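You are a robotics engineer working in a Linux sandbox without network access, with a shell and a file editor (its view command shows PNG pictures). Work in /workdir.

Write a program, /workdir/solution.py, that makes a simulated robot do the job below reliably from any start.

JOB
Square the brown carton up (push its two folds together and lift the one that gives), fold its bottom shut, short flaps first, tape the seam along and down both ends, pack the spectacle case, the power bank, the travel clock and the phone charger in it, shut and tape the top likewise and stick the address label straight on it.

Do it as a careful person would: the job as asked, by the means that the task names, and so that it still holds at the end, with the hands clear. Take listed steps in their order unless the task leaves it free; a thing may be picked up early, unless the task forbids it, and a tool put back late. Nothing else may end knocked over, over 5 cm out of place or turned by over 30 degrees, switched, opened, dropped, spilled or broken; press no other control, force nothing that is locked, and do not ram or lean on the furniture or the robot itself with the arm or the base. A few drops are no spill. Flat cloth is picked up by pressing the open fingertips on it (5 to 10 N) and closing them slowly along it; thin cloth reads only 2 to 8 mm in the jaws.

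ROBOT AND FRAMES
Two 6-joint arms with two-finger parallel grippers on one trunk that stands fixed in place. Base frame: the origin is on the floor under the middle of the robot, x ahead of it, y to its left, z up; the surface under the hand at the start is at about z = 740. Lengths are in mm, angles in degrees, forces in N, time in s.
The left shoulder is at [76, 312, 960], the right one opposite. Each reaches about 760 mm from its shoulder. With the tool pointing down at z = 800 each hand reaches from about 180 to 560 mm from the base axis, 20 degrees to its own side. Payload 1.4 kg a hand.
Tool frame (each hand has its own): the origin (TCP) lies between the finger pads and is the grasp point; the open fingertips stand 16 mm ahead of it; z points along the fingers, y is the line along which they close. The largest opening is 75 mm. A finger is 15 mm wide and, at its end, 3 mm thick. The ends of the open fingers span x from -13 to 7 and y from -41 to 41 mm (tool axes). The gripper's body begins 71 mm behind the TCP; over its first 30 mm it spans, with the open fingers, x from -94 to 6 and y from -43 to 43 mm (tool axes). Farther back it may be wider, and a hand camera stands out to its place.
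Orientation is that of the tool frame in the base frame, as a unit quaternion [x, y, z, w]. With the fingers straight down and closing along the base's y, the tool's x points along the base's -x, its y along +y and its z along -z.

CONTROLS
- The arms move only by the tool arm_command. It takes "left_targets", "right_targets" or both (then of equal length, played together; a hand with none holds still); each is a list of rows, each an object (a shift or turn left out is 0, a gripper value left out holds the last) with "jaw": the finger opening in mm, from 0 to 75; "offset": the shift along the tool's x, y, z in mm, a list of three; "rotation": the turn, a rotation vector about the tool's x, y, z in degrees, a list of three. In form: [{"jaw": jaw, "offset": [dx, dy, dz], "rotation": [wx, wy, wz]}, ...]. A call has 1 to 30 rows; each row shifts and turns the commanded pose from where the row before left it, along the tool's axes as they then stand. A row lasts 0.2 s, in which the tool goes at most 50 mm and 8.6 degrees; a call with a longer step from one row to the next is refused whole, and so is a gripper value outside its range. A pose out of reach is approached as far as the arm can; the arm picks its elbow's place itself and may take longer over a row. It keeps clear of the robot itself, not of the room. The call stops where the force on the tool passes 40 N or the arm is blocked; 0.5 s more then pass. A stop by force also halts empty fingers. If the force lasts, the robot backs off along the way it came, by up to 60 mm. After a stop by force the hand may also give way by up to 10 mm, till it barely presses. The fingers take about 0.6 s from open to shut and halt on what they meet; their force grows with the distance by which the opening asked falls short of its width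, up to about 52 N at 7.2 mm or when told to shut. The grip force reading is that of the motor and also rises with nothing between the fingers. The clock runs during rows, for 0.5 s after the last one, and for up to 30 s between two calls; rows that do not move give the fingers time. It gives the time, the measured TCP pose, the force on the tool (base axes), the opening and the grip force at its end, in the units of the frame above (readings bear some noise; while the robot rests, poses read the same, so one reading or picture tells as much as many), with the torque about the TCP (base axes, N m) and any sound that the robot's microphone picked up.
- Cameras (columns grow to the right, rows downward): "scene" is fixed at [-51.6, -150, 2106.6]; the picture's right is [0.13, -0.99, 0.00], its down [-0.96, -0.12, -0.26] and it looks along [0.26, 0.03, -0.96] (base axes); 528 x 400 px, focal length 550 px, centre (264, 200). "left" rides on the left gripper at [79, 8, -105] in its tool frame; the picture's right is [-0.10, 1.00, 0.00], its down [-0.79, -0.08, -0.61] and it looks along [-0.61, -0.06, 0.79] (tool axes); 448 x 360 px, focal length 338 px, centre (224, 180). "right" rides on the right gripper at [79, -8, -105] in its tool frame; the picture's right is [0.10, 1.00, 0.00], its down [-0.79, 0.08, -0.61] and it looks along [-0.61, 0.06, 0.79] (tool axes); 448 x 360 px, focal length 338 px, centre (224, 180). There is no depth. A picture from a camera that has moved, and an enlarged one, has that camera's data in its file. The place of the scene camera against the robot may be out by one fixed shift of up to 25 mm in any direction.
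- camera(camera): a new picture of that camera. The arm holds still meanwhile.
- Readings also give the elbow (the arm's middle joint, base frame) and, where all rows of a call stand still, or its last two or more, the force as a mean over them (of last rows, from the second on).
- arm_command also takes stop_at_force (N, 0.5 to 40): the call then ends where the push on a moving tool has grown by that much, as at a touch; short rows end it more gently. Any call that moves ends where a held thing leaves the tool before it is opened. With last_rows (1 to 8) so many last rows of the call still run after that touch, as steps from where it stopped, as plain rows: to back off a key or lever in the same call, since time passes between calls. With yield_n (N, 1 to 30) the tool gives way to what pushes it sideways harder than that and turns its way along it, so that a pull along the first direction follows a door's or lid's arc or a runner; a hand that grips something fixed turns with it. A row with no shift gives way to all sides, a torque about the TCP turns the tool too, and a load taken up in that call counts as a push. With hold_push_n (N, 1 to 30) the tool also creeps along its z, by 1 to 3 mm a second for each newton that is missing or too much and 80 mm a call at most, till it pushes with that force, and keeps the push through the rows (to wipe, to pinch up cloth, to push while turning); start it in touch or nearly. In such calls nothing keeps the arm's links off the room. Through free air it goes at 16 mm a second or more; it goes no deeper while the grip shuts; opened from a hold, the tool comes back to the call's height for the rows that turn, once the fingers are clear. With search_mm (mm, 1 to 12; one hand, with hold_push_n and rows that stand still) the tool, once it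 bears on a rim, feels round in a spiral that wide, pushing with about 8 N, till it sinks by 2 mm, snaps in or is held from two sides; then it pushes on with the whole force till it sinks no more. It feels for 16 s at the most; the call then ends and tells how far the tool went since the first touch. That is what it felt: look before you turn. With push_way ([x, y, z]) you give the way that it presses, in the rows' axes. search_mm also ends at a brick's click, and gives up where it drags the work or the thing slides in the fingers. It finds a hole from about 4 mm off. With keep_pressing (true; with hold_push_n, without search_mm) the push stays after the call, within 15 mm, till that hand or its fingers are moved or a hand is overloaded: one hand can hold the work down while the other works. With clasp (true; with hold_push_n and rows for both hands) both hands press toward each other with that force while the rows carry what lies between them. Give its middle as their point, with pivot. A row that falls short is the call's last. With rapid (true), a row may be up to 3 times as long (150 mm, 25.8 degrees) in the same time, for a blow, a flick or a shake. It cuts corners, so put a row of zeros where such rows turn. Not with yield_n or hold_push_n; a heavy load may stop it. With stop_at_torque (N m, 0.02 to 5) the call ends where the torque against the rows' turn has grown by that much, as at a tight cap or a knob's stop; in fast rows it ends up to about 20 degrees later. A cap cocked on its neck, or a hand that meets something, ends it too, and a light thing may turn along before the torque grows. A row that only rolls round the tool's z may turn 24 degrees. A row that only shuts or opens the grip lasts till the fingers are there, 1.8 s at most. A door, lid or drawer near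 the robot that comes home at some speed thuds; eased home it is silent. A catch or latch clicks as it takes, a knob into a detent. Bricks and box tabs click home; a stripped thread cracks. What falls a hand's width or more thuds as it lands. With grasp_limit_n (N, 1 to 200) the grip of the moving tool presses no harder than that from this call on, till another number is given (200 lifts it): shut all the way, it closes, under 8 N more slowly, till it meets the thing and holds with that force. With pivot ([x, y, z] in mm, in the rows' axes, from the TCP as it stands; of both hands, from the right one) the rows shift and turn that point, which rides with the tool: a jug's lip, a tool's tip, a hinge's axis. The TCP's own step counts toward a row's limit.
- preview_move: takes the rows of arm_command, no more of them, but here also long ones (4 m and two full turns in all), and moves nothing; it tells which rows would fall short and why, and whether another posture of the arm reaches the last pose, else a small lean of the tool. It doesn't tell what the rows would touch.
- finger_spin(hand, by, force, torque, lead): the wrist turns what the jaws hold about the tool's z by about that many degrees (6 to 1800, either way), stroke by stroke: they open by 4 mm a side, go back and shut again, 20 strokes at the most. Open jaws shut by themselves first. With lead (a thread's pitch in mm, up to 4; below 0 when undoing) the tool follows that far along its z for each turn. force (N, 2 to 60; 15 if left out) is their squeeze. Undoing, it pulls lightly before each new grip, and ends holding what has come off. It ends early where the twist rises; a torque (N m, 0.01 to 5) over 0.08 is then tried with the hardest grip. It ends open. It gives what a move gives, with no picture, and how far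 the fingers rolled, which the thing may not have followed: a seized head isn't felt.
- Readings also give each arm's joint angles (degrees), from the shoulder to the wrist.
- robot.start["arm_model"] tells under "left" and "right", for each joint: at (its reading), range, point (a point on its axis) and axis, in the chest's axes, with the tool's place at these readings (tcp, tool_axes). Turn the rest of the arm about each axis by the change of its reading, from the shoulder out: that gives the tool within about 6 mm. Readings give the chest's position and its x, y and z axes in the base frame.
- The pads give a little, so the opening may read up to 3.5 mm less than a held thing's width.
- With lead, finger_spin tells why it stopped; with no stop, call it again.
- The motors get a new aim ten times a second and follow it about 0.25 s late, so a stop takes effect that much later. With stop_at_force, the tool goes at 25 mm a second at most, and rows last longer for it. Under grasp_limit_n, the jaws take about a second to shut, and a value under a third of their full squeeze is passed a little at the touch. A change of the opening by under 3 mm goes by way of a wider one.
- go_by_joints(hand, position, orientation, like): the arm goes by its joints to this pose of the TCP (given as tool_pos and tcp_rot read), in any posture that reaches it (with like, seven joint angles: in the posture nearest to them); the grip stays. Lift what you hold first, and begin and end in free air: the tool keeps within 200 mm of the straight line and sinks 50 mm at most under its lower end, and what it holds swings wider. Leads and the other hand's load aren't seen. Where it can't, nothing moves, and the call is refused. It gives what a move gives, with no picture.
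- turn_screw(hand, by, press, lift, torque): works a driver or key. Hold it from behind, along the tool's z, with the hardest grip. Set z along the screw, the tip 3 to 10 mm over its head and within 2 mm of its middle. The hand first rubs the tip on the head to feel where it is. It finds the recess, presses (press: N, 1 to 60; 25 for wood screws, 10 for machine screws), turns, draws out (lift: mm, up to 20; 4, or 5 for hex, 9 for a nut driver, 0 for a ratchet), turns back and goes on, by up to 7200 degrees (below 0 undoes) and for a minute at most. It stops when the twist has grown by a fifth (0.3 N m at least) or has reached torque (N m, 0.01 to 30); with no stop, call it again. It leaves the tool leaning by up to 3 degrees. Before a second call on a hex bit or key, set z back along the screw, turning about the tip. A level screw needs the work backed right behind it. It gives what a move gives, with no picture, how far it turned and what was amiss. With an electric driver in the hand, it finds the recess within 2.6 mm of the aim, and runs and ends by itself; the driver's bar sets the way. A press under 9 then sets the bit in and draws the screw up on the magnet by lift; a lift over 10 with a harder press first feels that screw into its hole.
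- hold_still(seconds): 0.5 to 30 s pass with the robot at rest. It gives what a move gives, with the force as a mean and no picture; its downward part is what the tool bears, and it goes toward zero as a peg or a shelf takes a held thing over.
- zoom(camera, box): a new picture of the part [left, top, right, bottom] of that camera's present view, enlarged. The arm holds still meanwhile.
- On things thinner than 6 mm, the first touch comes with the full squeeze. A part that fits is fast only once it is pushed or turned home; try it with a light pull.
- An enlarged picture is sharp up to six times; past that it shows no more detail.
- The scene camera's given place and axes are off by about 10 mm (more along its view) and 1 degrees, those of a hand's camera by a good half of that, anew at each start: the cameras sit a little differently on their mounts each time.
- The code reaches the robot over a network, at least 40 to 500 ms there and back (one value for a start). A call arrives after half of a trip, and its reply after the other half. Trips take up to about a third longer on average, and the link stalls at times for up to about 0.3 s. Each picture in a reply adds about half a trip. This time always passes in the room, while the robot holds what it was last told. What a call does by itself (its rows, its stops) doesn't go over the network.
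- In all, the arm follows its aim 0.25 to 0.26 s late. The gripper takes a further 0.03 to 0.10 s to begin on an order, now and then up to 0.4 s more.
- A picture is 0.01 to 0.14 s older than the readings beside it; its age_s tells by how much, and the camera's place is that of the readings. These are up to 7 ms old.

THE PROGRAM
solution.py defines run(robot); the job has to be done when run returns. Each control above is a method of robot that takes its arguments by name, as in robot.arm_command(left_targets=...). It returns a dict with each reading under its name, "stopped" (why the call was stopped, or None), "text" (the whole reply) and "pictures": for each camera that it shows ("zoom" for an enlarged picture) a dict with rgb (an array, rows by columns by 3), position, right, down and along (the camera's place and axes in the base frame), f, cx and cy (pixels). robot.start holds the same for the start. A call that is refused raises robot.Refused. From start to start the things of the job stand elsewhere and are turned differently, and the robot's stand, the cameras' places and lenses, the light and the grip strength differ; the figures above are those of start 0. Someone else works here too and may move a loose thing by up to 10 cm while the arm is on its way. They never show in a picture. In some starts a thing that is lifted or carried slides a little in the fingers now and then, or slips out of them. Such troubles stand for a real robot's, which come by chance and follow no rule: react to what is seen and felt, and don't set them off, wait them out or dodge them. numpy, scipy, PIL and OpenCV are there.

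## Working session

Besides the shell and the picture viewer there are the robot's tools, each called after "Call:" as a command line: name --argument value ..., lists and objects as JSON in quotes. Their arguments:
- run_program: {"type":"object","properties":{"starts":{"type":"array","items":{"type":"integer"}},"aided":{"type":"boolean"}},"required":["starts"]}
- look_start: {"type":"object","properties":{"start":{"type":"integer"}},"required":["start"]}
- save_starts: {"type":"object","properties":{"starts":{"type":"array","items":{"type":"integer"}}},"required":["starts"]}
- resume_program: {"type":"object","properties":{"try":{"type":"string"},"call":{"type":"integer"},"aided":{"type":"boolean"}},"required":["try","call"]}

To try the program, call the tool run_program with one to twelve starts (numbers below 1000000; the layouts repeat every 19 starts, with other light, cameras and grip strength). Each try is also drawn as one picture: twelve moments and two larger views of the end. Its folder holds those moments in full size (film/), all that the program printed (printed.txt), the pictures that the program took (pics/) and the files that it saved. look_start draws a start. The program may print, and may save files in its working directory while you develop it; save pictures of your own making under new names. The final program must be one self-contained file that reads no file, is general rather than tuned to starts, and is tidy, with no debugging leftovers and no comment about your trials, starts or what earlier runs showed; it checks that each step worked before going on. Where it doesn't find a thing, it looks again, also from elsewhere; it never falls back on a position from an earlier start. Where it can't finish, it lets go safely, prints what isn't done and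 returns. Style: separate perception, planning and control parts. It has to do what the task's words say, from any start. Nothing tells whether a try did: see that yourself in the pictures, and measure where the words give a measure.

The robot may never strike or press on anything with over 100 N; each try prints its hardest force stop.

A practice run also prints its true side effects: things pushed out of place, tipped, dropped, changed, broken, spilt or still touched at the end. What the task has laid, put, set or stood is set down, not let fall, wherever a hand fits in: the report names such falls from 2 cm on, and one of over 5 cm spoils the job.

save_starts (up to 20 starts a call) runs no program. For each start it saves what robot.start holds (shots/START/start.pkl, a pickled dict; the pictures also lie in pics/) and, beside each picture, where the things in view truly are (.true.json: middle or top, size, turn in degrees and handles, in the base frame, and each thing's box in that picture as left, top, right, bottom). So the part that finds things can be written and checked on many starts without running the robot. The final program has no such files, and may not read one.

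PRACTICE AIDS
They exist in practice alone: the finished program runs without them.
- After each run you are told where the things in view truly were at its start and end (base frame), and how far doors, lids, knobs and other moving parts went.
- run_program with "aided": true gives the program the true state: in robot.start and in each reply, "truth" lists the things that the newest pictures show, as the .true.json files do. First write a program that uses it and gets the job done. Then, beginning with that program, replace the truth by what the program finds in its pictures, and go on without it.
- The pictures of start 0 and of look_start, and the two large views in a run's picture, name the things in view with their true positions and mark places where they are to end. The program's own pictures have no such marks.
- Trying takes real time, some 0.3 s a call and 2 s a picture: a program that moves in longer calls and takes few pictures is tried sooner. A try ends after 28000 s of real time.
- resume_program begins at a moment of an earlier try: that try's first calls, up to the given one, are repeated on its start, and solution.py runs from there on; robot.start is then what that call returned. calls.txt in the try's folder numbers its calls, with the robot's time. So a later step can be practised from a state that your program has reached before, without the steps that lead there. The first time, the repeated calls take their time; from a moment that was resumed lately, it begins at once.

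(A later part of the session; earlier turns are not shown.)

```bash
cd /workdir && cat src/65_handling.py
```

```text
class Worker:
    """Joins perception, planning and the driver into the acts that the steps of the job are made of."""

    HOVER = 70.0
    BETWEEN_HANDS = list(product(range(240, 480, 30), range(10, 170, 30)))      # spots that both hands can reach

    def __init__(self, robot):
        self.rng = np.random.default_rng(0)
        self.driver = Driver(robot)
        self.hands = self.left, self.right = self.driver.hands
        self.planner = Planner(self.hands, self.rng)
        self.table = self.carton = self.leaflet = None
        self.items, self.gun, self.feeder = goods(), Gun(), Feeder()
        self.carton_views = []      # the pictures in which the carton was last found
        self.possible = []          # other states that the carton may be in if the present step fails
        self.lost = []              # things that have to be looked for
        self.failures = 0           # how often the present step has failed

    def note(self, thing):
        """Tells the planner where a thing or the carton now is."""
        if isinstance(thing, Carton):
            self.carton = thing
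        self.planner.obstacles[thing.name] = thing.boxes()

    def both(self, aims_for):
        return {hand: aims_for(hand.side) for hand in self.hands}

    def travel(self, goals, jaw=None, ignore=(), speed=FAST, rest=0):
        """Takes one hand or both through free air to postures or aims."""
        goals = {hand: hand.solve(goal.pose) if isinstance(goal, Aim) else goal for hand, goal in goals.items()}
        widest = max([hand.width for hand in goals] + [jaw or 0])
        for hand in goals:
            if not hand.in_step and self.planner.gap(hand, hand.joints) > 15:
                self.driver.get_in_step(hand)
            if jaw is not None and jaw < widest - 5 and self.planner.room_gap(hand, goals[hand], widest) < 15:
                self.driver.play({one: [replace(one.aim, jaw=jaw)] for one in goals}, rest=1)
                widest = jaw
        if len(goals) == 2 and self.planner.free_together(goals, widest):
            self.driver.swing({hand: [goal] for hand, goal in goals.items()}, jaw, speed, rest)
            return
        for hand in sorted(goals, key=lambda hand: -self.planner.arm_gap(hand, goals[hand])):
            self.driver.swing({hand: self.planner.route(hand, goals[hand], widest, ignore)}, jaw, speed, rest)

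    def stand_aside(self, *hands):
        self.travel({hand: aside(hand.side) for hand in hands})

    def look(self, sights):
        """Takes a picture with each hand named, given (points to see, eye point) for it."""
        border = np.clip(np.mean([eye[1] for _, eye in sights.values()]), -215, 215) if len(sights) == 2 else None
        self.travel({hand: self.planner.look_posture(hand, targets, vec(*eye), border)
                     for hand, (targets, eye) in sights.items()}, OPEN)
        return self.driver.views(sights)

    def sweep_table(self, scatter=0.0):
        views = []
        for x, *ys in ((290, 280, -150), (580, 230, -100), (580, 0, -330), (480, 120, -560), (290, 0, -550), (240, 130, -350)):
            views += self.look({hand: (vec(x, y, TABLE), vec(140 + 0.35 * x, 0.7 * y + 90 * hand.side, 1140)
                                       + scatter * self.rng.normal(size=3)) for hand, y in zip(self.hands, ys)})
        return views

    def spot(self, thing, views, near=None, doubt=30):
        """Looks for a thing in some views and notes it if it is there."""
        others = [other for other in (self.feeder, *self.items) if other is not thing and other.pose is not None]
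        behind = [self.leaflet.corners()] * ('red' not in thing.colours)
        if 'white' in thing.colours:
            behind += [box.corners() for other in others for box in other.boxes()]
        pose, quality = find_thing(thing, views, behind, lambda spot: self.table.may_hold(spot) and (
            near is None or norm(spot - thing.solids()[0].mean(axis=0)[:2]) < near), doubt)
        dbg('spot', thing.name, round(quality, 2), vs_truth(thing, pose))
        keep('spot', (thing, views[:2], behind, pose))
        if quality < 0.45:
            return False
        thing.pose = pose
        self.note(thing)
        return True

    def seek(self, things):
        """Looks over the whole table for things, again from elsewhere for those that it misses."""
        for scatter in (0, 40, 70):
            views = self.sweep_table(scatter)
            things = [thing for thing in things if not self.spot(thing, views)]
            if not things:
                return
        raise Setback('not found: ' + ', '.join(thing.name for thing in things))

    def inspect(self, hand, thing):
        """Has a close look at a thing, and looks round for it if it is no longer there."""
        middle = np.vstack(thing.solids()).mean(axis=0)
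        towards = unit(vec(60, 300 * hand.side, middle[2]) - middle)
        for height, scatter in ((290, 0), (400, 0), (380, 70), (380, 70)):
            targets = np.vstack(thing.solids())[::5] + scatter * self.rng.normal(size=3) * (1, 1, 0)
            if self.spot(thing, self.look({hand: (targets, middle + 80 * towards + height * UP)}), near=200):
                return
        self.seek([thing])

    def see_carton(self, expected, loose=(), hands=None, others=()):
        """Finds the carton about as it is expected, or in one of some other states. Looks from further places
        if it matches badly."""
        self.note(expected)
        self.planner.obstacles['carton'] += [box for other in others for box in other.boxes()]
        frame, self.carton_views = on_table(expected.x, expected.y, expected.yaw), []
        corners = np.vstack([box.corners() for box in self.planner.obstacles['carton']])
        for scatter in (0, 50, 70):
            sights = {hand: (corners[hand.side * (corners[:, 1] - expected.y) > -150],
                             place(frame, (-150, 260 * hand.side, 380 + 0.45 * np.ptp(corners[:, 2])))
                             + scatter * self.rng.normal(size=3))
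                      for hand in hands or self.hands if not hand.load}
            self.carton_views += self.look(sights)
            found, quality = max((find_carton(state, self.carton_views, loose, 60 + scatter) for state in (expected, *others)),
                                 key=lambda match: match[1])
            dbg('carton', '%.2f' % quality, carton_vs_truth(found))
            keep('carton', (expected, self.carton_views, loose, found))
            if quality > 0.55:
                self.note(found)
                self.possible = []
                return
        raise Setback('the carton is not as it should be')

    def displaced(self, hand, thing, grip, doubt=30):
        """How far, and by what angle, a look from where the hand is finds a grip on a thing to have moved."""
        before = thing.pose
        if not self.spot(thing, self.driver.views([hand], swung=doubt > 1), 130, doubt):
            return vec(np.inf, np.inf)
        turned = heading(inv(before) @ thing.pose)
        thing.pose = thing.pose @ rz(wrap(turned, thing.symmetry) - turned)
        return vec(*apart(before @ grip, thing.pose @ grip))

    def hover(self, hand, thing, grip, sure):
        """Brings the open hand over its grip on a thing; tells whether the thing is still there."""
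        self.travel({hand: Aim(thing.pose @ grip).moved(self.HOVER * UP)}, OPEN)
        return sure or (self.displaced(hand, thing, grip) < (15, 12)).all()

    def grasp(self, hand, thing, grip, sure):
        """From over the grip, goes down and shuts the fingers on a thing; tells whether they have it as planned."""
        aim = Aim(thing.pose @ grip, thing.jaw, at=(0, 0, 0))
        self.driver.move({hand: aim.moved(38 * UP)}, BRISK)
        self.driver.settle(hand, tolerance=2)
        self.driver.move({hand: aim})
        if hand.error()[2] < 9:
            self.driver.settle(hand, tolerance=2)
            dbg('grasp', hand.error())
            if ((sure or (self.displaced(hand, thing, grip, doubt=1) < (14, 20)).all())
                    and abs(self.driver.grip(hand, 0) + 1.5 - thing.width) < 4.5):
                return True
        self.let_go(hand, thing.jaw)
        return False

    def let_go(self, hand, jaw):
        hand.load = Load()
        self.driver.move({hand: hand.here()})
        self.driver.grip(hand, jaw)
        self.driver.move({hand: hand.aim.moved(self.HOVER * UP)}, BRISK)

    def lift(self, hand, thing, grip):
        self.planner.obstacles.pop(thing.name, None)
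        hand.load = thing.load(grip)
        self.driver.move({hand: hand.aim.moved(self.HOVER * UP)}, BRISK)

    def set_down(self, hand, thing, grip, pose):
        """Carries a held thing to a pose on the table and lets go of it there."""
        aim = Aim(pose @ grip, at=(0, 0, 0))
        self.travel({hand: aim.moved(self.HOVER * UP)}, speed=1.5 * BRISK)
        self.driver.move({hand: aim.moved(18 * UP)}, BRISK)
        if norm(hand.error()) > 16:     # it has turned in the fingers and touches early; a lighter grip lets it turn back
            self.driver.grip(hand, thing.width - 2)
        self.driver.move({hand: aim.moved(-6 * UP)}, 1.5 * CREEP)
        dbg('set down', hand.error(), hand.width)
        self.let_go(hand, thing.jaw)
        thing.pose = pose
        self.note(thing)

    def crowding(self, thing, pose, zones=(), room=35):
        """A cost for laying a thing at a pose: over the table's edge, in a zone to keep free or close to others."""
        corners = np.vstack([box.corners()[::2] for box in thing.boxes(pose)])
        points = (corners[:, None] + corners).reshape(-1, 3) / 2 + 10 * UP
        others = [box for other in (self.feeder, self.gun, self.carton, *self.items) if other is not thing
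                  for box in self.planner.obstacles.get(other.name, ())] + [self.leaflet]
        return (shortfall(self.table.room(corners), 8) + shortfall(min(box.distance(points).min() for box in others), room)
                + sum(shortfall(zone.distance(points).min(), 12) for zone in zones))

    def best_side(self, hand, item, pose, grip):
        """Of the grips that are alike by an item's symmetry, the easiest with the item at a pose, and its cost."""
        grips = [rz(angle) @ grip for angle in range(0, 360, item.symmetry)]
        costs = [self.planner.strain({hand: [Aim(pose @ one, item.jaw).moved(up * UP) for up in (0, self.HOVER)]},
                                     (item.name,), ('table',), alone=True)
                 if abs(hand.solve(pose @ one)[5]) < 140 else np.inf for one in grips]
        return grips[np.argmin(costs)], min(costs)

    def plan_shift(self, hand, item, starts, penalty):
        """The grip and the pose for moving an item to about one of some places (x, y, yaw)."""
        plans = []
        for quarters, (x, y, yaw) in product(range(0, 4, item.symmetry // 90), starts):
            def paths(x, y, yaw, tilt, roll):
                grip = item_grip(item, quarters, tilt, roll)
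                return {hand: [Aim(pose @ grip, item.jaw).moved(up * UP) for up in (0, self.HOVER)
                               for pose in (item.pose, on_table(x, y, yaw - 90 * quarters))]}

            if abs(hand.solve(item.pose @ item_grip(item, quarters))[5]) < 120 - 30 * (item.symmetry == 90):
                settings = dict(x=(x, 30), y=(y, 30), yaw=(yaw, 40), tilt=(0, 18), roll=(0, 6))
                chosen, cost = self.planner.best(
                    paths, settings, lambda x, y, yaw, **_: penalty(on_table(x, y, yaw)),
                    ignore=(item.name,), touching=('table',), alone=True)
                plans.append((item_grip(item, quarters, chosen['tilt'], chosen['roll']),
                              on_table(chosen['x'], chosen['y'], chosen['yaw'] - 90 * quarters), cost))
        dbg('shift plan', item.name, np.array([plan[2] for plan in plans]))
        grip, pose, cost = min(plans, key=lambda plan: plan[2])
        if cost > 120 * (1 + self.failures):
            raise Setback(f'the {item.name} is out of the {hand.name} arm\'s reach')
        return grip, pose

    def carry(self, hand, item, spots, penalty):
        """Takes an item to near that one of some spots at which a penalty is least."""
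        self.stand_aside(self.planner.other(hand))
        starts = sorted([(*spot, yaw) for spot in spots for yaw in (0, -45, -90, 45)],
                        key=lambda start: penalty(on_table(*start)))[:2]
        self.set_down(hand, item, *self.pick_up(hand, item, lambda: self.plan_shift(hand, item, starts, penalty)))

    def move_item(self, item, spots, penalty):
        """The left hand moves an item. The right one brings it first if it lies too far over on its side."""
        from_left, from_right = (norm(item.pose[:2, 3] - (60, 300 * hand.side)) for hand in self.hands)
        if from_left > max(from_right, 595):
            self.carry(self.right, item, self.BETWEEN_HANDS,
                       lambda pose: self.crowding(item, pose, room=25) + (norm(pose[:2, 3] - (340, 70)) / 60) ** 2)
        self.carry(self.left, item, spots, penalty)

    def pick_up(self, hand, thing, plan):
        """Lifts a thing by the grip that `plan` gives first; plans anew if the thing is found to have moved."""
        sure = False    # that the thing has not moved, and only looked so from close by, in the hand's shadow
        for _ in range(4):
            grip, *further = plan()
            before = thing.pose
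            if self.hover(hand, thing, grip, sure) and self.grasp(hand, thing, grip, sure):
                self.lift(hand, thing, grip)
                return (grip, *further)
            self.inspect(hand, thing)
            sure = not sure and apart(before, thing.pose)[0] < 9
        raise Setback(f'the {thing.name} could not be gripped')

    def withdraw(self):
        """Takes the force off both hands and draws them away from what they are close to."""
        self.driver.move({hand: hand.here() for hand in self.hands}, BRISK)
        for hand in 3 * self.hands:
            if self.planner.gap(hand, hand.joints) < 18:
                self.driver.move({hand: hand.here().moved(self.planner.way_out(hand))})

    def recover(self):
        """Frees the hands, lays back what they hold and finds out anew how things stand."""
        for hand in self.hands:
            if hand.load.thing and self.driver.grip(hand, 0) < 8:
                thing, held = hand.load.thing, hand.pose @ inv(hand.load.grip)
                hand.load, thing.pose = Load(), on_table(*held[:2, 3], heading(held))
                self.lost.append(thing)
        self.withdraw()
        for hand in self.hands:
            if hand.load.thing:
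                self.stand_aside(self.planner.other(hand))
                self.set_down(hand, hand.load.thing, hand.load.grip, hand.load.thing.pose)
        if self.carton:
            self.see_carton(self.carton, loose=(8,), others=self.possible)
        while self.lost:
            self.inspect(self.hands[bool(self.lost[0].pose[1, 3] < 0)], self.lost[0])
            self.lost.pop(0)

    def attempt(self, step, tries=4):
        """Does a step. After a setback it puts things in order and tries again."""
        for self.failures in range(tries):
            try:
                if self.failures:
                    self.recover()
                return step()
            except (Setback, self.driver.robot.Refused) as setback:
                dbg('SETBACK', setback, '|', *[f'{f.name}:{f.lineno}' for f in traceback.extract_tb(setback.__traceback__)[1:5]], echo=True)
                reason = str(setback)
        raise Setback(reason)
```

```bash
cd /workdir && sed -n 64,568p src/70_job.py | grep -v "^\s*\(dbg\|keep\)("| head -330
```

```text
    def lay_out(self):
        """Chooses the carton's station, in reach of both arms between the table's edge and the leaflet."""
        right_end = self.table.outline[:, 0, 1].min()
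        self.planner.obstacles['unseen things'] = [Box(shift(700, right_end - 215, TABLE), vec(700, 200, 200))]
        y = -122.0
        x = next(x for x in range(415, 600, 5) if self.table.room([(x - WIDTH / 2, y)]) > 22)
        self.station = min(x, self.leaflet_foot(y) - WIDTH / 2 - 16), y, 1.5

    def needed_slide(self):
        """How far the flat carton has to go from the robot, and can go, before it is opened."""
        reach = np.vstack(self.carton.solids())[:, 0]
        return max(min(DECK_FRONT + 48 - reach.min(), self.leaflet_foot(self.carton.y) - 14 - reach.max()), 0)

    def make_room(self):
        """Moves aside the items that lie where the hands and the carton will need to be."""
        station = on_table(*self.station)
        zones = [Box(station @ shift(-20, -100), vec(125, 270, 200)), Box(station @ shift(-100), vec(100, 150, 200))]
        for slid in (0, self.needed_slide()):
            fold = on_table(self.carton.x, self.carton.y, self.carton.yaw) @ shift(slid, Squaring.FOLD)
            zones += [Box(fold @ shift(25, -80), vec(90, 230, 200)), Box(fold @ shift(0, -100), vec(135, 140, 200))]
        for item in sorted(self.items, key=lambda item: -item.pose[1, 3]):
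            if min(zone.distance(item.solids()[0]).min() for zone in zones) < 0:
                self.move_item(item, product(range(240, 560, 30), range(40, 400, 30)),
                               lambda pose: self.crowding(item, pose, zones) + norm(pose[:2, 3] - (340, 200)) / 200)

    def plan_squaring(self):
        slide = self.needed_slide()

        def paths(**settings):
            way = Squaring(self.carton, slide, **settings)
            return {self.left: [way.left(12, 40), way.left(12, 2), way.left(0, 2, -way.push(0) - 2 * UP),
                                way.left(angle=60), way.left(angle=95), way.left(150, 130, angle=95)],
                    self.right: [way.right(20, 40), way.right(20, 2), way.right(0, 8, way.push(0)),
                                 way.right(angle=60), way.right(angle=95), way.right(angle=140)]}

        settings = dict(x=(0, 12), left_tilt=(38, 8), left_late_tilt=(53, 4), left_lean=(-5, 15), right_tilt=(35, 5),
                        right_lean=(-8, 12))
        chosen, cost = self.planner.best(paths, settings, ignore=('carton',), touching=('table',))
        return Squaring(self.carton, slide, **chosen)

    def square_up(self):
        """Pushes the folds together, lifts the right one and carries it well past square, as the card springs back."""
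        left, right, move = self.left, self.right, self.driver.move
        self.see_carton(self.carton)
        way = self.plan_squaring()
        height = wanted = (8, 9.3, 7, 8.5)[self.failures]   # of the right fingertips: they have to meet the upper card

        def tips():
            return place(inv(way.frame), [left.tip, right.tip])

        def at_fold(out, angle, force=(0, 0, 0)):
            return way.right(out, right_level + np.interp(angle, (0, 90), (height, -2)), force, angle)

        self.travel({left: way.left(12, 45), right: way.right(16, 45)}, 0)
        move({left: way.left(12, 12), right: way.right(16, 12)}, BRISK)
        move({left: way.left(12, -2, (0, 0, -3)), right: way.right(16, -2, (0, 0, -3))}, CREEP, rest=1)
        (_, stop, left_level), (_, _, right_level) = tips()
        clear, way.left_fold = 16 + stop - way.left_fold, stop
        self.possible = [way.opened_to(corner) for corner in (2, 25, 55, 87)]
        for _ in range(5):
            move({right: [at_fold(clear, way.first_angle), at_fold(-3, way.first_angle, (0, 2, 0))]}, CREEP)
            too_high = height + right.error()[2] - wanted
            if abs(too_high) < 1.2:
                break
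            height -= 0.8 * too_high
        out = np.clip(stop - tips()[1, 1] - LENGTH - WIDTH * cos(way.first_angle), -4, 12)
        for angle in way.stages():
            push = way.push(angle)
            move({left: way.left(0, left_level, -push - 2 * UP, angle), right: at_fold(out, angle, push)}, rest=angle < 15)
            radius = norm((tips()[1] - tips()[0])[1:] + (LENGTH + 2, 0))
            if radius > WIDTH + 12:
                move({right: at_fold(out, way.first_angle, push)})
                raise Setback('the fold did not give')
            if radius < WIDTH - 18:
                raise Setback('the fingers slid off the fold')

        def over(angle, force):
            return at_fold(out, angle, force * unit(vec(0, cos(angle), -sin(angle) - 2 * (angle > 136))))

        self.note(way.opened_to(87))
        move({right: over(95, 4)})
        move({left: [left.here(), left.here().moved(along(way.frame, 0, 25, 50))]})
        move({left: way.left(135, 130, angle=95)}, BRISK)
        move({right: [over(angle, 4 - (angle > 136)) for angle in (105, 115, 125, 135, 141, 146)]})
        self.driver.wait(16)
        move({right: [over(angle, 0) for angle in (135, 125, 105, 85)]})
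        move({right: right.aim.moved(along(way.frame, 0, -50, 40))})
        self.see_carton(self.carton, loose=(10,), others=self.possible[:3])
        if self.carton.corner < 78:
            raise Setback('the carton sprang back')

    def stationed(self, carton, turned=0.0):
        """The carton as it would be at its station, drawn back from there if it would touch the leaflet."""
        x, y, yaw = self.station
        placed = replace(carton, x=x, y=y, yaw=yaw + turned, corner=90.0)
        return replace(placed, x=x + min(self.leaflet_foot(y) - 10 - np.vstack(placed.solids())[:, 0].max(), 0))

    def at_station(self, slack=1.0):
        wanted = self.stationed(self.carton)
        distance, angle = apart(self.carton.pose, wanted.pose)
        cramped = self.carton.x < min(wanted.x - 6 * slack, DECK_FRONT + 242)
        return distance < 12 * slack and angle < 2 * slack and abs(self.carton.corner - 90) < 4 and not cramped

    def set_straight(self, slack=1.0):
        """Clasps the carton and sets it down again till it stands square at its station."""
        for _ in range(3):
            if not self.at_station(slack):
                self.tumble(0)

    def tumble(self, angle=90, **outcome):
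        """Turns the carton over by an angle and sets it down at its station."""
        if angle and self.carton.lying == outcome['lying']:
            return

        def way_for(yaw, **settings):
            return Tumble(self.carton, self.stationed(replace(self.carton, **outcome), yaw * angle / 90), angle, **settings)

        def paths(**settings):
            way = way_for(**settings)
            return self.both(lambda side: way.approach(side)[:1] + way.carry(side)[::2] + way.leave(side)[2:])

        def penalty(**settings):
            turning, landing = way_for(**settings).swept()
            return sum(2 * shortfall(box.distance(turning).min(), 8 + angle / 6) + shortfall(box.distance(landing).min(), 8)
                       for box in (self.leaflet, DECK, *self.feeder.boxes()))

        settings = dict(Tumble.SETTINGS, yaw=(0, 14))
        if self.carton.lying and not angle:
            settings['middle'] = (-55, 8)       # one fingertip over the other keeps the end walls upright
        chosen, cost = self.planner.best(paths, settings, penalty, ignore=('carton',))
        if cost > 15 and angle and not self.at_station(2):
            self.tumble(0)
            return self.tumble(angle, **outcome)
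        way = way_for(**chosen)
        self.travel(self.both(lambda side: way.approach(side)[0]), way.JAW)
        self.driver.move(self.both(lambda side: way.approach(side)[1:] + way.carry(side)[:2]))
        if abs(norm(self.left.tip - self.right.tip) - way.SPAN) > 20:
            self.driver.move(self.both(lambda side: way.carry(side)[:1] + way.approach(side)[::-1]))
            raise Setback('the hands missed the carton')
        self.possible = [way.after, self.stationed(self.carton)]
        self.driver.move(self.both(lambda side: way.carry(side)[2:-2]), 70)
        self.driver.move(self.both(lambda side: way.carry(side)[-2:]), CREEP)
        self.driver.move(self.both(way.leave))
        self.see_carton(way.after, loose=(5,), others=self.possible[1:] if angle else ())
        if self.carton.lying != way.after.lying:
            raise Setback('the carton did not turn over')

    def shift_gun(self, pose_for, settings, paths_for=lambda pose: []):
        """Lifts the gun a little and lays it down at the best of the poses that some settings give."""
        def way_for(tilt, roll, last_roll, **others):
            return gun_grip(tilt, roll), gun_grip(tilt, last_roll), pose_for(**others)

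        def paths(**chosen):
            grip, last_grip, pose = way_for(**chosen)
            return {self.right: [Aim(at, Gun.JAW).moved(up * UP) for at in (self.gun.pose @ grip, pose @ last_grip)
                                 for up in (0, self.HOVER)] + paths_for(pose)}

        def plan():
            chosen, cost = self.planner.best(
                paths, dict(tilt=(0, 15), roll=(0, 10), last_roll=(0, 6), **settings),
                lambda **chosen: self.gun_crowding(way_for(**chosen)[2]), ignore=(self.gun.name,), touching=('table',), alone=True)
            return way_for(**chosen)

        _, last_grip, pose = self.pick_up(self.right, self.gun, plan)
        self.set_down(self.right, self.gun, last_grip, pose)

    def gun_crowding(self, pose):
        centres, radii = place(pose, Gun.SPHERES[:, :3]), Gun.SPHERES[:, 3]
        flat = on_table(self.carton.x, self.carton.y, self.carton.yaw)
        others = [self.leaflet, DECK, *self.planner.obstacles['unseen things'],
                  Box(on_table(*self.station), vec(130, 250, 200)), Box(flat, vec(110, Squaring.FOLD + 85, 200))]
        return (shortfall(self.table.room([place(pose, Gun.MASS_CENTRE)]), 40)
                + shortfall(min((box.distance(centres) - radii).min() for box in others), 25))

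    def ready_gun(self):
        """Turns the gun on the table, if need be, so that the wrist can take it the way round that taping needs."""
        def taking(pose):
            return [Aim(pose @ Taping.GRIP, Gun.JAW).moved(up * UP) for up in (0, self.HOVER)]

        def pose_for(x, y, turned):
            return shift(x, y) @ self.gun.pose @ shift(*Gun.ROLL) @ rz(turned) @ shift(*-vec(*Gun.ROLL))

        strain = self.planner.strain({self.right: taking(self.gun.pose)}, (self.gun.name,), ('table',), alone=True)
        if strain + self.gun_crowding(self.gun.pose) > 1:
            self.shift_gun(pose_for, dict(x=(0, 60), y=(0, 60), turned=(20, 30)), lambda pose: taking(pose @ rz(-3)))

    def return_gun(self):
        """Lays the gun back as it was found."""
        for _ in range(3):
            self.inspect(self.right, self.gun)
            distance, angle = apart(self.gun.pose @ shift(*Gun.MASS_CENTRE), self.gun_home @ shift(*Gun.MASS_CENTRE))
            if distance < 20 and angle < 10:
                return
            self.shift_gun(lambda: self.gun_home, {})
        raise Setback('the tape gun does not stay in its place')

    def fold(self, folding):
        """Folds two opposite flaps in, far and long enough for their creases to take a set."""
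        self.set_straight(1 if self.carton.other_end_shut else 2)
        chosen, cost = self.planner.best(lambda **settings: self.both(folding(self.carton, **settings).outline),
                                         folding.SETTINGS, lambda **settings: folding(self.carton, **settings).penalty(),
                                         ignore=('carton',))
        way = folding(self.carton, **chosen)
        self.travel(self.both(way.approach), 0)
        self.possible = [way.folded_to(way.RESTING), *way.half_done()]
        for sides in way.turns():
            self.push_flaps(way, [hand for hand in self.hands if hand.side in sides])
        self.driver.wait(8)
        went_down = [hand.side for hand in self.hands if norm(hand.error()) < 30]
        self.driver.move(self.both(way.leave))
        self.see_carton(way.folded_to(way.RESTING, went_down), loose=(3, 15, 15), others=way.half_done() * (len(went_down) < 2))
        if not all(map(folding(self.carton).is_set, way.FLAPS)):
            raise Setback('a flap did not go down')

    def push_flaps(self, way, hands):
        """Pushes the flaps of some hands in, stage by stage, and harder where they catch."""
        reached = {hand: -90.0 for hand in hands}
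        for angle, force in way.STAGES:
            for extra in way.HARDER.get(angle, (0,)):
                if min(reached.values()) < 0.9 * angle or (angle > 60 and not extra):
                    self.driver.move({hand: way.aim(hand.side, angle + 3 * extra, force + extra * way.SHARE[hand.side],
                                                    square_to=reached[hand] + (12 if extra else 25)) for hand in hands})
                    reached = {hand: way.reached(hand.side, hand.tip) for hand in hands}
            if angle in way.HARDER and min(reached.values()) < 0.65 * angle:
                self.driver.move({hand: [way.aim(hand.side, reached[hand]), way.aim(hand.side, 0), way.approach(hand.side)]
                                  for hand in hands})
                raise Setback('a flap is caught')

    def hold_shut(self):
        """Presses both long flaps down with the left fingers, one on each side of the seam."""
        if self.carton.flaps == SHUT:
            self.see_carton(replace(self.carton, flaps=AJAR), loose=(3, 15, 15))
        self.set_straight()
        chosen, cost = self.planner.best(lambda **settings: {self.left: holding_down(self.carton, **settings)},
                                         dict(tilt=(42, 5)), ignore=('carton',), alone=True)
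        first, *further = holding_down(self.carton, **chosen)
        self.travel({self.left: first}, first.jaw)
        for aim in further:
            self.driver.move({self.left: aim})
        if abs(self.left.error()[2]) > 12:
            raise Setback('the flaps do not lie flat')
        self.see_carton(replace(self.carton, flaps=SHUT), hands=[self.right])
        self.possible = [replace(self.carton, flaps=AJAR)]

    def roll(self, aims, speed=SLOW, laying=True):
        """Rolls the gun along a part of its way. The tape is heard to rip off the roll as it is laid, and to snap if it parts."""
        self.driver.move({self.right: aims}, speed, rest=1)
        if norm(self.right.error()) > 20:
            raise Setback('the roller left its way')
        if 'snap' in self.driver.sounds or (laying and 'rip' not in self.driver.sounds):
            raise Setback('the tape did not run on')
        if laying:
            self.driver.sounds.clear()

    def tape(self, end):
        """Lays one strip up the right wall, along the seam and down the left wall."""
        if end not in self.taped:
            self.hold_shut()
            way = self.plan_taping()
            self.pick_up(self.right, self.gun, lambda: (way.grip,))
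            far, near = way.approach()
            self.travel({self.right: far}, speed=1.5 * BRISK)
            self.driver.move({self.right: near})
            self.driver.settle(self.right, tolerance=1.5)
            self.lay_strip(way)
            self.taped.add(end)
            self.travel({self.right: way.aim(-60, 70, -20)}, speed=1.5 * BRISK)
            self.set_down(self.right, self.gun, way.grip, self.gun.pose)
        self.see_carton(replace(self.carton, flaps=SHUT))
        if taped_share(self.carton_views, self.carton) < 0.75:
            self.taped.remove(end)
            raise Setback('the seam is not covered')

    def lay_strip(self, way):
        left, right, move = self.left, self.right, self.driver.move
        (over, *pinning), (easing, *parting) = way.pinning(), way.parting()
        self.driver.sounds.clear()
        move({right: way.up_the_wall()[:3]}, rest=1)
        self.roll(way.up_the_wall()[3:], 1.5 * CREEP)
        self.roll(way.onto_the_top(), 1.5 * CREEP, laying=False)
        self.driver.settle(right, tolerance=3)
        self.roll(way.first_half())
        move({left: [left.here(), left.here().moved((0, 25, 35))]})
        self.stand_aside(left)
        self.roll(way.second_half())
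        self.roll(way.off_the_top(), CREEP, laying=False)
        self.travel({left: over}, 0)
        move({left: pinning})
        self.roll(way.down_the_wall()[:2], 1.5 * CREEP)
        move({right: way.down_the_wall()[2:]}, 1.5 * CREEP, rest=1)
        move({right: easing})
        move({left: [left.here(), over]})
        self.stand_aside(left)
        move({right: parting})
        if 'snap' not in self.driver.sounds:
            raise Setback('the tape did not part')

    def plan_taping(self):
        def paths(**settings):
            way = Taping(self.carton, **settings)
            self.right.load = self.gun.load(way.grip)
            over, _, pressing = way.pinning()
            return {self.left: [aside(1), aside(1), over, pressing, pressing, pressing],
                    self.right: [way.up_the_wall()[1], *way.off_the_top()[::3], *way.down_the_wall()[::2], way.parting()[0]]}

        chosen, cost = self.planner.best(paths, Taping.SETTINGS, ignore=(self.gun.name,), touching=('carton', 'table'))
        self.right.load = Load()
        return Taping(self.carton, **chosen)

    def in_carton(self, item):
        x, y, _ = place(inv(self.carton.pose), item.pose[:3, 3])
        return abs(x) < WIDTH / 2 and abs(y) < LENGTH / 2

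    def hand_over(self, item, grip):
        """The left hand lays an item where the right one can take it by a grip."""
        def penalty(pose):
            return (self.crowding(item, pose, room=25) + self.best_side(self.right, item, pose, grip)[1]
                    + (norm(pose[:2, 3] - (320, 70)) / 60) ** 2)

        self.move_item(item, self.BETWEEN_HANDS, penalty)

    def pack(self, item):
        """Sets an item down in its place in the carton."""
        if self.in_carton(item):
            return
        right, move = self.right, self.driver.move
        chosen, cost = self.planner.best(lambda yaw: {right: Packing(self.carton, item, yaw).way_in()},
                                         dict(yaw=(0, 2.5)), ignore=('carton', *Packing.SLOTS), alone=True)
        way = Packing(self.carton, item, **chosen)
```

```bash
cd /workdir && sed -n '/    def pack(self, item)/,$p' src/70_job.py | grep -v "^\s*\(dbg\|keep\)(" | tail -n +9; sed -n '/^class Taping/,$p' src/55_movements.py | tail -n +9
```

```text
        def plan():
            if self.best_side(right, item, item.pose, way.grip)[1] > 3:
                self.hand_over(item, way.grip)
            self.stand_aside(self.left)
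            return self.best_side(right, item, item.pose, way.grip)

        self.pick_up(right, item, plan)
        entry, *further = way.way_in()
        self.travel({right: entry}, speed=1.5 * BRISK, rest=3)
        self.driver.settle(right, tolerance=2)
        move({right: further}, 1.5 * SLOW)
        self.driver.settle(right, tolerance=2)
        move({right: way.aim(-5)}, 1.5 * CREEP)
        if right.error()[2] > 16 + 8 * self.failures:
            move({right: way.way_in()[::-1]})
            raise Setback(f'the {item.name} does not go down into its place')
        right.load, item.pose = Load(), way.pose
        if self.driver.grip(right, item.width + 7) < item.width + 5.5:
            self.driver.grip(right, right.width - 1.5)      # or the fingers would wedge in the carton
        move({right: further[-1]})
        if item is self.items[0]:
            move({right: way.making_room()})
        move({right: [further[0], entry]}, BRISK)
        self.note(item)
        self.see_carton(self.carton)
        self.check_packed(item)

    def check_packed(self, item):
        corners, = item.solids()
        if seen_share(self.carton_views, corners, item.colours) < 0.2:
            from_above = self.look({self.right: (corners[::5], item.pose[:3, 3] + 400 * UP)})
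            if seen_share(from_above, corners, item.colours) < 0.2:
                self.lost.append(item)
                raise Setback(f'the {item.name} is not seen in its place')

    def plan_labelling(self):
        plans = []
        for flip in (-1, 1):
            def paths(**settings):
                way = Labelling(self.feeder, flip, **settings)
                return {self.left: way.to_feeder() + way.from_feeder() + way.laying(self.carton) + way.leaving(self.carton)}

            chosen, cost = self.planner.best(paths, Labelling.SETTINGS, ignore=(self.feeder.name, 'carton'), alone=True)
            plans.append((Labelling(self.feeder, flip, **chosen), cost))
        return min(plans, key=lambda plan: plan[1])[0]

    def take_label(self):
        """Peels the label off the feeder with the left hand."""
        left, right, move = self.left, self.right, self.driver.move
        self.stand_aside(right)
        self.inspect(left, self.feeder)
        way = self.labelling = self.plan_labelling()
        first, *further = way.to_feeder()
        self.travel({left: first}, first.jaw, rest=3)
        move({left: further})
        self.driver.settle(left)
        self.driver.grip(left, 0)
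        move({left: way.from_feeder()})
        left.load, held = way.load(), way.in_fingers(left.pose)
        views = self.look({right: (held, held.mean(axis=0) + (30, -200, 220))})
        if seen_share(views, held, self.feeder.colours) < 0.15 and self.spot(self.feeder, views, near=50):
            left.load = Load()
            raise Setback('the label did not come off the feeder')

    def lay_label(self):
        """The left hand lays the label on the top, and the right one pins its far end while the left lets go."""
        left, right, move, way = self.left, self.right, self.driver.move, self.labelling
        if not left.load:
            return
        self.stand_aside(right)
        first, *further = way.laying(self.carton)
        self.travel({left: first}, speed=BRISK, rest=3)
        self.driver.settle(left)
        move({left: further}, CREEP)
        left.load = Load()
        over, near, pressing = self.plan_pressing(way.target(self.carton), 38)
        self.travel({right: over}, 0)
        move({right: [near, pressing]})
        self.driver.grip(left, 10)
        move({left: way.leaving(self.carton)}, CREEP)
        self.stand_aside(left)
        move({right: [near, over]})
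        self.press_along(way.target(self.carton), (0, -38))

    def plan_pressing(self, label_pose, x):
        chosen, cost = self.planner.best(lambda **settings: {self.right: pressing_on(label_pose, x, **settings)},
                                         dict(tilt=(25, 10), lean=(-10, 15)), touching=('carton',))
        return pressing_on(label_pose, x, **chosen)

    def press_along(self, label_pose, places):
        for x in places:
            over, near, pressing = self.plan_pressing(label_pose, x)
            self.travel({self.right: over}, 0)
            self.driver.move({self.right: [near, pressing]}, rest=2)
            self.driver.move({self.right: [near, over]})

    def check_label(self):
        self.see_carton(self.carton)
        label = Feeder.label_at(self.carton.top[2, 3] - TABLE)
        label.pose = self.labelling.target(self.carton) @ shift(z=-label.high[2])
        pose, quality = find_thing(label, self.carton_views, where=lambda spot: norm(spot - label.pose[:2, 3]) < 60)
        if quality < 0.45:
            raise Setback('the label is not seen on the carton')
        if abs(wrap(heading(inv(label.pose) @ pose), 180)) > 10:
            raise Setback('the label is askew')

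    def steps(self):
        def shutting(end):
            return [(f'folding the short {end} flaps', lambda: self.fold(ShortFolding)),
                    (f'folding the long {end} flaps', lambda: self.fold(LongFolding)),
                    (f'taping the {end}', lambda: self.tape(end))]

        return [('calibrating', self.calibrate), ('finding the things', self.survey), ('making room', self.make_room),
                ('laying the tape gun ready', self.ready_gun), ('squaring the carton up', self.square_up),
                ('standing it up', lambda: self.tumble(lying=False)), *shutting('bottom'),
                ('laying the carton down', lambda: self.tumble(lying=True, other_end_shut=True, flaps=UPRIGHT)),
                ('standing it on its bottom', lambda: self.tumble(lying=False)),
                *[(f'packing the {item.name}', lambda item=item: self.pack(item)) for item in self.items],
                *shutting('top'), ('taking the label', self.take_label), ('sticking the label on', self.lay_label),
                ('laying the tape gun back', self.return_gun), ('checking the label', self.check_label),
                ('taking the hands clear', lambda: self.stand_aside(*self.hands))]

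    def give_up(self):
        """Lets go safely and leaves the place as tidy as it can."""
        for act in (self.recover, *[self.return_gun] * (self.gun_home is not None), lambda: self.stand_aside(*self.hands)):
            with suppress(Setback, self.driver.robot.Refused):
                act()


def run(robot):
    job = Job(robot)
    steps = job.steps()
    for number, (_, step) in enumerate(steps):
        try:
            job.attempt(step)
        except Setback as setback:
            job.give_up()
            print(f'Stopped, as {setback}. Not done: ' + ', '.join(name for name, _ in steps[number:]) + '.')
            return
    print('The carton is packed, taped and labelled.')
    GRIP = gun_grip(4, turned=True)
    STANDING = ry(90) @ rx(180)         # the gun with its roller down and the roll to the right
    EDGE = LENGTH / 2 + CARD
    WALL, TOP, LOW = EDGE + Gun.ROLLER_RADIUS, Gun.ROLLER_RADIUS, -48.0     # places of the roller's axis

    def __init__(self, carton, tilt, last_lean, drift, x, y, yaw, pitch, roll):
        self.frame, self.grip, self.last_lean = carton.top, gun_grip(tilt, turned=True), last_lean
        self.drift = drift      # away from the robot at the left wall, where the wrist comes close to the deck
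        self.pinned_at, self.pinning_attitude = (x, y), rz(yaw) @ ry(pitch) @ rz(roll) @ DOWN

    def aim(self, y, z, lean, along_seam=0.0, down=0.0):
        x = np.interp(y, (25, self.WALL, self.WALL + 4), (0, self.drift, self.drift + 7))
        gun = self.frame @ shift(x, y, z) @ rx(-lean) @ self.STANDING @ shift(*-Gun.ROLLER)
        roller = tuple(place(inv(self.grip), Gun.ROLLER))
        return Aim(gun @ self.grip, None, along(self.frame, 0, along_seam, -down), roller)

    def approach(self):
        return [self.aim(-self.WALL - off, self.LOW, -35) for off in (70, 12)]

    def up_the_wall(self):
        return [self.aim(-self.WALL, z, -35, push)
                for z, push in ((self.LOW, 0), (self.LOW, 6), (-34, 5.5), (-15, 4.5), (-5, 3), (-2, 0.5))]

    def onto_the_top(self):
        return [self.aim(2 - self.WALL, self.TOP + 2, -22), self.aim(9 - self.EDGE, self.TOP + 6, -12)]

    def first_half(self):
        """As far as is needed for the strip to keep the flaps shut."""
        return [self.aim(y, self.TOP, lean, 0.6, 5.5) for y, lean in ((15 - self.EDGE, -12), (25, -15))]

    def second_half(self):
        return [self.aim(self.EDGE - 22, self.TOP, 50, down=5.5)]

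    def off_the_top(self):
        return [self.aim(self.EDGE - 9, self.TOP, 55, down=3), self.aim(self.EDGE - 3, self.TOP, 76),
                self.aim(self.WALL + 1, -5, self.last_lean), self.aim(self.WALL + 1, -16, self.last_lean)]

    def down_the_wall(self):
        return [self.aim(self.WALL, z, self.last_lean, -4.5) for z in (-19, -38, self.LOW - 8)]

    def parting(self):
        """Draws the gun off the left wall till the tape parts."""
        return [self.aim(self.WALL + off, self.LOW - 8, lean)
                for off, lean in ((4, self.last_lean), (12, 60), (50, 40), (100, 20), (125, 10))]

    def pinning(self):
        """The left fingertips' way, over the right arm, down onto the near flap, to keep the carton from sliding."""
        return [tip_aim(self.frame, (*self.pinned_at, up), self.pinning_attitude, 0, -force * UP)
                for up, force in ((35, 0), (2, 0), (0, 13))]


@dataclass
class Slot:
    """An item's place in the carton, and how the hand has to grip it and lean to fit in with it."""
    place: tuple
    offset: float
    tilt: float = 0.0
    roll: float = 0.0


class Packing:
    """The right hand's way into the open carton with an item. The slots are clear of the short flaps' swing."""

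    FLOOR = 2 * CARD + 0.6
    SLOTS = {'spectacle case': Slot((27, 0, 0), 7, roll=10), 'power bank': Slot((-19, -43, 0), -28, -6),
             'travel clock': Slot((-19, 41, 0), 15, 12), 'phone charger': Slot((-18, -4, 24), 3)}

    def __init__(self, carton, item, yaw):
        slot = self.SLOTS[item.name]
        self.grip, self.yaw = item_grip(item, 0, slot.tilt, 0, slot.offset), yaw
        self.frame = on_table(carton.x, carton.y, carton.yaw) @ shift(z=self.FLOOR)
        self.pose = self.frame @ shift(*slot.place) @ rz(yaw - 90)
        self.held = self.pose @ shift(z=0.4 * item.size[1] * sin(slot.roll)) @ rx(slot.roll)
        self.inward = along(self.frame, -14 * np.sign(slot.place[0]), 8 - slot.tilt)
        self.heights = vec(LONG_WALL + FLAP + 18, 75, 48) - slot.place[2]

    def aim(self, up, off_the_walls=False):
        return Aim(self.held @ self.grip, at=(0, 0, 0)).moved(up * UP + off_the_walls * self.inward)

    def way_in(self):
        return [self.aim(up, off) for up, off in zip(self.heights, (True, True, False))]

    def making_room(self):
        """The shut fingers' way to slide the spectacle case up to the far wall, where the open hand does not fit."""
        return [tip_aim(self.frame, (x, -3, z), ry(-7) @ rz(self.yaw - 90) @ DOWN, 0)
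                for x, z in ((10, 56), (-14, 52), (-14, 17), (20, 17), (8, 20), (8, 70))]


class Labelling:
    """The left hand takes the label by its free edge and lays it, drooping end first, beside the seam."""

    SETTINGS = dict(pitch=(27, 3), skew=(0, 12), roll=(0, 6), y=(0, 15))

    def __init__(self, feeder, flip, pitch, skew, roll, y):
        self.edge = feeder.pose @ shift(-Feeder.LABEL[0] / 2, 0, Feeder.LABEL[2])
        self.attitude, self.roll, self.y = ry(pitch) @ rz(skew) @ ry(90) @ rz(90 * flip), roll, y

    def target(self, carton):
        return carton.top @ shift(-28, self.y) @ rz(-90)

    def to_feeder(self):
        return [Aim(self.edge @ shift(x, 0, z) @ self.attitude @ rz(self.roll), 40) for x, z in ((-55, 22), (-1, 7))]

    def from_feeder(self):
        return [Aim(self.edge @ shift(x, 0, z) @ self.attitude @ rz(self.roll)) for x, z in ((-22, 13), (-75, 25), (-95, 95))]

    def in_fingers(self, tool):
        """The corners of the part of the held label that droops ahead of the fingers."""
        return place(tool @ inv(self.attitude), [(reach, y, -0.7 * reach) for reach in (25, 85) for y in (-30, 30)])

    def load(self):
        drooping = [(reach, y, -0.7 * reach) for reach in (25, 55, 85) for y in (-22, 22)]
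        return Load(np.column_stack([place(inv(self.attitude), drooping), np.full(len(drooping), 16)]))

    def laying(self, carton):
        return [Aim(self.target(carton) @ shift(x, 0, z) @ self.attitude)
                for x, z in ((-39, 110), (-39, 78), (-55, 51), (-65, 34), (-67, 21))]

    def leaving(self, carton):
        return [Aim(self.target(carton) @ shift(x, 0, z) @ self.attitude) for x, z in ((-85, 20), (-105, 24), (-115, 55))]


def pressing_on(label_pose, x, tilt, lean):
    """The right fingertips' way down onto a point along the label."""
    attitude = rz(90) @ rx(tilt) @ ry(lean) @ DOWN
    return [tip_aim(label_pose, (x, 0, up), attitude, 0, -force * UP) for up, force in ((30, 0), (2, 0), (0, 9))]
```

```bash
cd /workdir && dev/g 101 3 "gun|taping|SETB" 200 | head -24; echo; dev/raw 101 15 160 186 | cut -c1-210
```

```text
# 74 spot tape gun 0.9 519,-637/27 err -4.5,5.4/-0.7
# 145 gun shift {tilt=-13.0 roll=-9.9 last_roll=-6.2 x=-69.1 y=-77.2 turned=-14.2} 17.1 pen0.3
# 148 spot tape gun 1.0 510,-644/28 err -12.8,-1.6/-0.0
# 156 spot tape gun 0.8 510,-644/27 err -12.9,-1.8/-0.9
# 277 taping {tilt=4.0 last_lean=82.0 drift=5.0 x=-55.0 y=10.0 yaw=-68.0 pitch=-30.0 roll=25.0} 0.0 
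# 277 SETBACK the right arm cannot take the pose that is needed [from: ] [to: r0J3=17] | <lambda>:2517 tape:2319 pick_up:1934 hover:1832
# 291 taping {tilt=4.0 last_lean=82.0 drift=5.0 x=-55.0 y=10.0 yaw=-68.0 pitch=-30.0 roll=25.0} 0.0 
# 291 SETBACK the right arm cannot take the pose that is needed [from: ] [to: r0J3=17] | <lambda>:2517 tape:2319 pick_up:1934 hover:1832
# 305 taping {tilt=4.0 last_lean=82.0 drift=5.0 x=-55.0 y=10.0 yaw=-68.0 pitch=-30.0 roll=25.0} 0.0 
# 305 SETBACK the right arm cannot take the pose that is needed [from: ] [to: r0J3=17] | <lambda>:2517 tape:2319 pick_up:1934 hover:1832

160 arm l[345,-119,809] w0 r[332,-531,794] w0 
161 arm l[341,-114,768] w0 r[332,-531,763] w0 
162 arm l[338,-112,756] w0 r[332,-530,751] w0 
163 arm r[338,-500,760] w0 
164 arm l[337,-117,760] w0 r[335,-495,762] w0 
165 arm l[338,-117,760] w0 r[336,-495,771] w0 
166 arm l[338,-117,760] w0 r[333,-491,790] w0 
167 arm l[338,-117,760] w0 r[333,-487,806] w0 
168 arm l[339,-116,760] w0 r[332,-479,826] w0 
169 arm l[339,-115,759] w0 r[332,-462,852] w0 
170 arm l[339,-110,756] w0 r[333,-423,884] w0 
171 arm l[339,-110,756] w0 r[334,-385,900] w0 
172 arm l[339,-110,756] w0 r[335,-339,904] w0 
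173 arm r[335,-335,903] w0 
174 arm l[343,-83,804] w0 
175 arm l[348,28,885] w0 
176 arm r[354,-221,860] w0 
177 hol  
178 arm r[337,-360,903] w0 
179 arm r[334,-414,937] w0 
180 arm l[228,-51,1096] w75 r[258,-402,1051] w75 
181 arm l[228,-51,1097] w75 r[258,-402,1051] w75 
184 hol  
185 arm r[339,-404,850] w62 
186 arm l[334,-63,865] w62 
```

```bash
cd /workdir && awk '{n=($1=="#")?$2:$1} n>=183 && n<=215' runs/101_start15/log.txt | cut -c1-260 | head -30; ls runs/101_start15/pics | grep -E "^(19[0-9]|18[2-3])" | grep png; awk '{n=($1=="#")?$2:$1} n>=145 && n<=172' runs/101_start3/log.txt | cut -c1-110; grep -E "values|cal " runs/101_start3/log.txt | cut -c1-200
```

```text
# 183 carton 0.89 351,-233/0.4 c82.4 f[0 0 0 0] err [ 1.9 -1.6 -0.3] | bw:98 carton 349,-221,742 y-90 t0 lw:82 rw:82
184 hol  bw:98 carton 349,-221,742 y-90 t0 lw:82 rw:82 
# 184 DONE 4 clock 298.0 real 251.5 cpu 41.8
# 184 STEP 5 standing it up
# 184 tumble {middle=-27.9 skew=6.8 short_by=-14.9 x=1.8 z=2.9 turning_x=8.0 yaw=3.9} 13.0  pen1.8
185 arm r[339,-404,850] w62 bw:98 carton 349,-221,742 y-90 t0 lw:82? rw:82 
186 arm l[334,-63,865] w62 bw:98 carton 349,-221,742 y-90 t0 lw:82 rw:82 
187 arm l[332,-108,858] w62 r[340,-357,845] w62 bw:92 carton 349,-231,768 y-90 t1 lw:88 rw:88 
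# 187 span 233.4 [-1.6  2.4 -4.9] [ 0.1 -0.1  1. ] bw:92 carton 349,-231,768 y-90 t1 lw:88 rw:88
188 arm l[353,-6,921] w62 r[373,-253,896] w62 bw:93 carton 293,-131,869 y-84 t68 lw:87 rw:87 
# 188 turned 232.8 [ 0.7 -2.9 13.9] [ 3.  -4.  -3.6] bw:93 carton 293,-131,869 y-84 t68 lw:87 rw:87
189 arm l[368,-10,889] w62 r[401,-242,869] w62 btf:6 bw:118 carton 310,-117,853 y-70 t56 lw:62 rw:62 
# 189 down 219.2 [-19.3 -10.5  14.2] [-3.7  3.7  0.9] btf:6 bw:118 carton 310,-117,853 y-70 t56 lw:62 rw:62
190 arm l[383,51,898] w62 r[408,-293,892] w62 bw:107 carton 284,-125,801 y-73 t24 lw:73 rw:73 
191 arm l[272,74,1144] w75 bw:107 carton 284,-125,801 y-74 t24 lw:73? rw:73 
192 arm r[300,-294,1122] w75 bw:107 carton 285,-125,801 y-74 t24 lw:73 rw:73 
193 arm l[272,74,1144] w75 r[300,-294,1122] w75 bw:107 carton 285,-125,801 y-74 t24 lw:73 rw:73 
# 195 carton 0.47 332,-133/11.2 c84.7 f[0 0 0 0] err [ 45.5  -1.3 -59.3] | bw:107 carton 285,-125,801 y-74 t24 lw:73 rw:73
196 arm l[263,66,1107] w75 r[230,-293,1160] w75 bw:107 carton 285,-125,801 y-74 t24 lw:73 rw:73 
197 arm l[263,66,1107] w75 r[230,-293,1160] w75 bw:107 carton 285,-125,801 y-74 t24 lw:73 rw:73 
# 199 carton 0.38 330,-127/11.4 c90.3 f[0 0 0 0] err [ 44.9  -2.1 -59.3] | bw:107 carton 285,-125,801 y-74 t24 lw:73 rw:73
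200 arm l[277,158,1226] w75 r[316,-280,1105] w75 bw:107 carton 285,-126,801 y-74 t24 lw:73 rw:73 
201 arm l[277,158,1227] w75 r[316,-280,1105] w75 bw:107 carton 285,-126,801 y-74 t24 lw:73 rw:73 
# 203 carton 0.37 331,-126/11.6 c90.3 f[0 0 0 0] err [ 45.6  -0.7 -59.3] | bw:107 carton 285,-126,801 y-74 t24 lw:73 rw:73
# 203 SETBACK the carton is not as it should be | <lambda>:2521 tumble:2196 see_carton:1819
204 arm l[275,159,1231] w75 r[319,-275,1100] w75 bw:107 carton 286,-126,801 y-74 t24 lw:73 rw:73 
205 arm r[309,-307,1132] w75 bw:107 carton 286,-126,801 y-74 t24 lw:73 rw:73 
206 arm l[247,36,1135] w75 bw:107 carton 286,-126,801 y-74 t24 lw:73 rw:73 
207 arm l[245,35,1135] w75 r[309,-308,1133] w75 bw:107 carton 286,-126,801 y-74 t24 lw:73 rw:73 
# 209 carton 0.48 333,-130/12.4 c82.5 f[0 0 0 0] err [ 44.7   5.7 -59.3] | bw:107 carton 286,-126,801 y-74 t24 lw:73 rw:73
145 hol  bw:178 carton 485,-263,742 y-89 t0 
# 145 DONE 2 clock 247.9 real 194.7 cpu 36.6
# 145 STEP 3 laying the tape gun ready
# 145 gun shift {tilt=-13.0 roll=-9.9 last_roll=-6.2 x=-69.1 y=-77.2 turned=-14.2} 17.1  pen0.3
146 arm r[468,-697,849] w75 bw:178 carton 485,-263,742 y-89 t0 
147 arm r[468,-697,850] w75 bw:178 carton 485,-263,742 y-89 t0 
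# 148 spot tape gun 1.0 510,-644/28 err -12.8,-1.6/-0.0
149 arm r[457,-702,811] w56 bw:178 carton 485,-263,742 y-89 t0 
150 arm r[459,-704,813] w56 bw:178 carton 485,-263,742 y-89 t0 
151 arm r[462,-700,819] w56 bw:178 carton 485,-263,742 y-89 t0 
152 arm r[462,-700,815] w56 bw:178 carton 485,-263,742 y-89 t0 
153 arm r[465,-702,783] w56 bw:178 carton 485,-263,742 y-89 t0 
154 arm r[460,-704,781] w56 bw:178 carton 485,-263,742 y-89 t0 
155 arm r[460,-703,778] w56 bw:178 carton 485,-263,742 y-89 t0 
# 155 grasp [-1.2  0.3 -1.1]
# 156 spot tape gun 0.8 510,-644/27 err -12.9,-1.8/-0.9
157 arm r[462,-703,781] w22 bw:178 carton 485,-263,742 y-89 t0 
158 arm r[458,-701,843] w22 bw:178 carton 485,-263,742 y-89 t0 
159 arm r[380,-752,846] w22 bw:178 carton 485,-263,742 y-89 t0 
160 arm r[380,-755,795] w22 bw:178 carton 485,-263,742 y-89 t0 
161 arm r[380,-755,782] w22 bw:178 carton 485,-263,742 y-89 t0 
# 161 set down [-4.6 -0.5  8.5] 21.8
162 arm r[378,-756,783] w22 bw:178 carton 485,-263,742 y-89 t0 
163 arm r[376,-753,782] w56 bw:178 carton 485,-263,742 y-89 t0 
164 arm r[376,-752,851] w56 bw:178 carton 485,-263,742 y-89 t0 
165 hol  bw:178 carton 485,-263,742 y-89 t0 
# 165 DONE 3 clock 278.6 real 218.5 cpu 40.1
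# 165 STEP 4 squaring the carton up
166 arm l[391,-113,1025] w75 r[367,-515,1013] w75 bw:178 carton 485,-263,742 y-89 t0 
167 arm l[391,-114,1025] w75 r[367,-514,1012] w75 bw:178 carton 485,-263,742 y-89 t0 
# 169 carton 0.94 483,-338/1.2 c2.0 f[0 0 0 0] err [-3.5 -0.1 -0.3] | bw:178 carton 485,-263,742 y-89 t0
# 169 squaring 0 {x=-1.6 left_tilt=38.1 left_late_tilt=51.4 left_lean=-7.2 right_tilt=30.6 right_lean=-21.6} 5
170 arm l[480,-134,804] w0 r[480,-557,808] w0 bw:178 carton 485,-263,742 y-89 t0 
171 arm l[480,-134,771] w0 r[480,-558,776] w0 bw:178 carton 485,-263,742 y-89 t0 
172 arm l[479,-131,756] w0 r[478,-557,760] w0 bw:178 carton 485,-263,742 y-89 t0 
# 172 levels [  -2.6  202.5   -0.5   -4.8 -200.    -2.4]
# 49 values [ 0.1  0.4  0.1 -1.5 -0.9 -1.7 -0.7 -0.8 -3.1 -0.1 -0.3  0.   0.4  3.6  1.   0.1  0.3  0.4  0.9  1.3 -3.5  0.9  0.9  4.1 -0.8  0.4 -0.2 -0.4 -3.6 -1. ]
# 49 cal 5228 0.39 [ 683.1 -238.2  879.7] [165.  221.3   2. ] [-9.3  0.4  3.6] {name=carton leaflet centre=[705.0, -270.0, 883.0] size=[420.0, 145.0, 287.0] yaw=-92.0 tilt=0 foot_top_z=[740.0, 1027.0]
# 74 values [-0.   0.4  0.1 -1.6 -0.9 -1.7 -0.1 -1.  -2.3 -0.1 -0.3 -0.1  0.4  3.1  1.   0.   0.3  0.4  0.9  1.4 -3.6  1.   2.   5.1 -0.6  0.4 -0.3 -0.4 -3.1 -1. ]
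```

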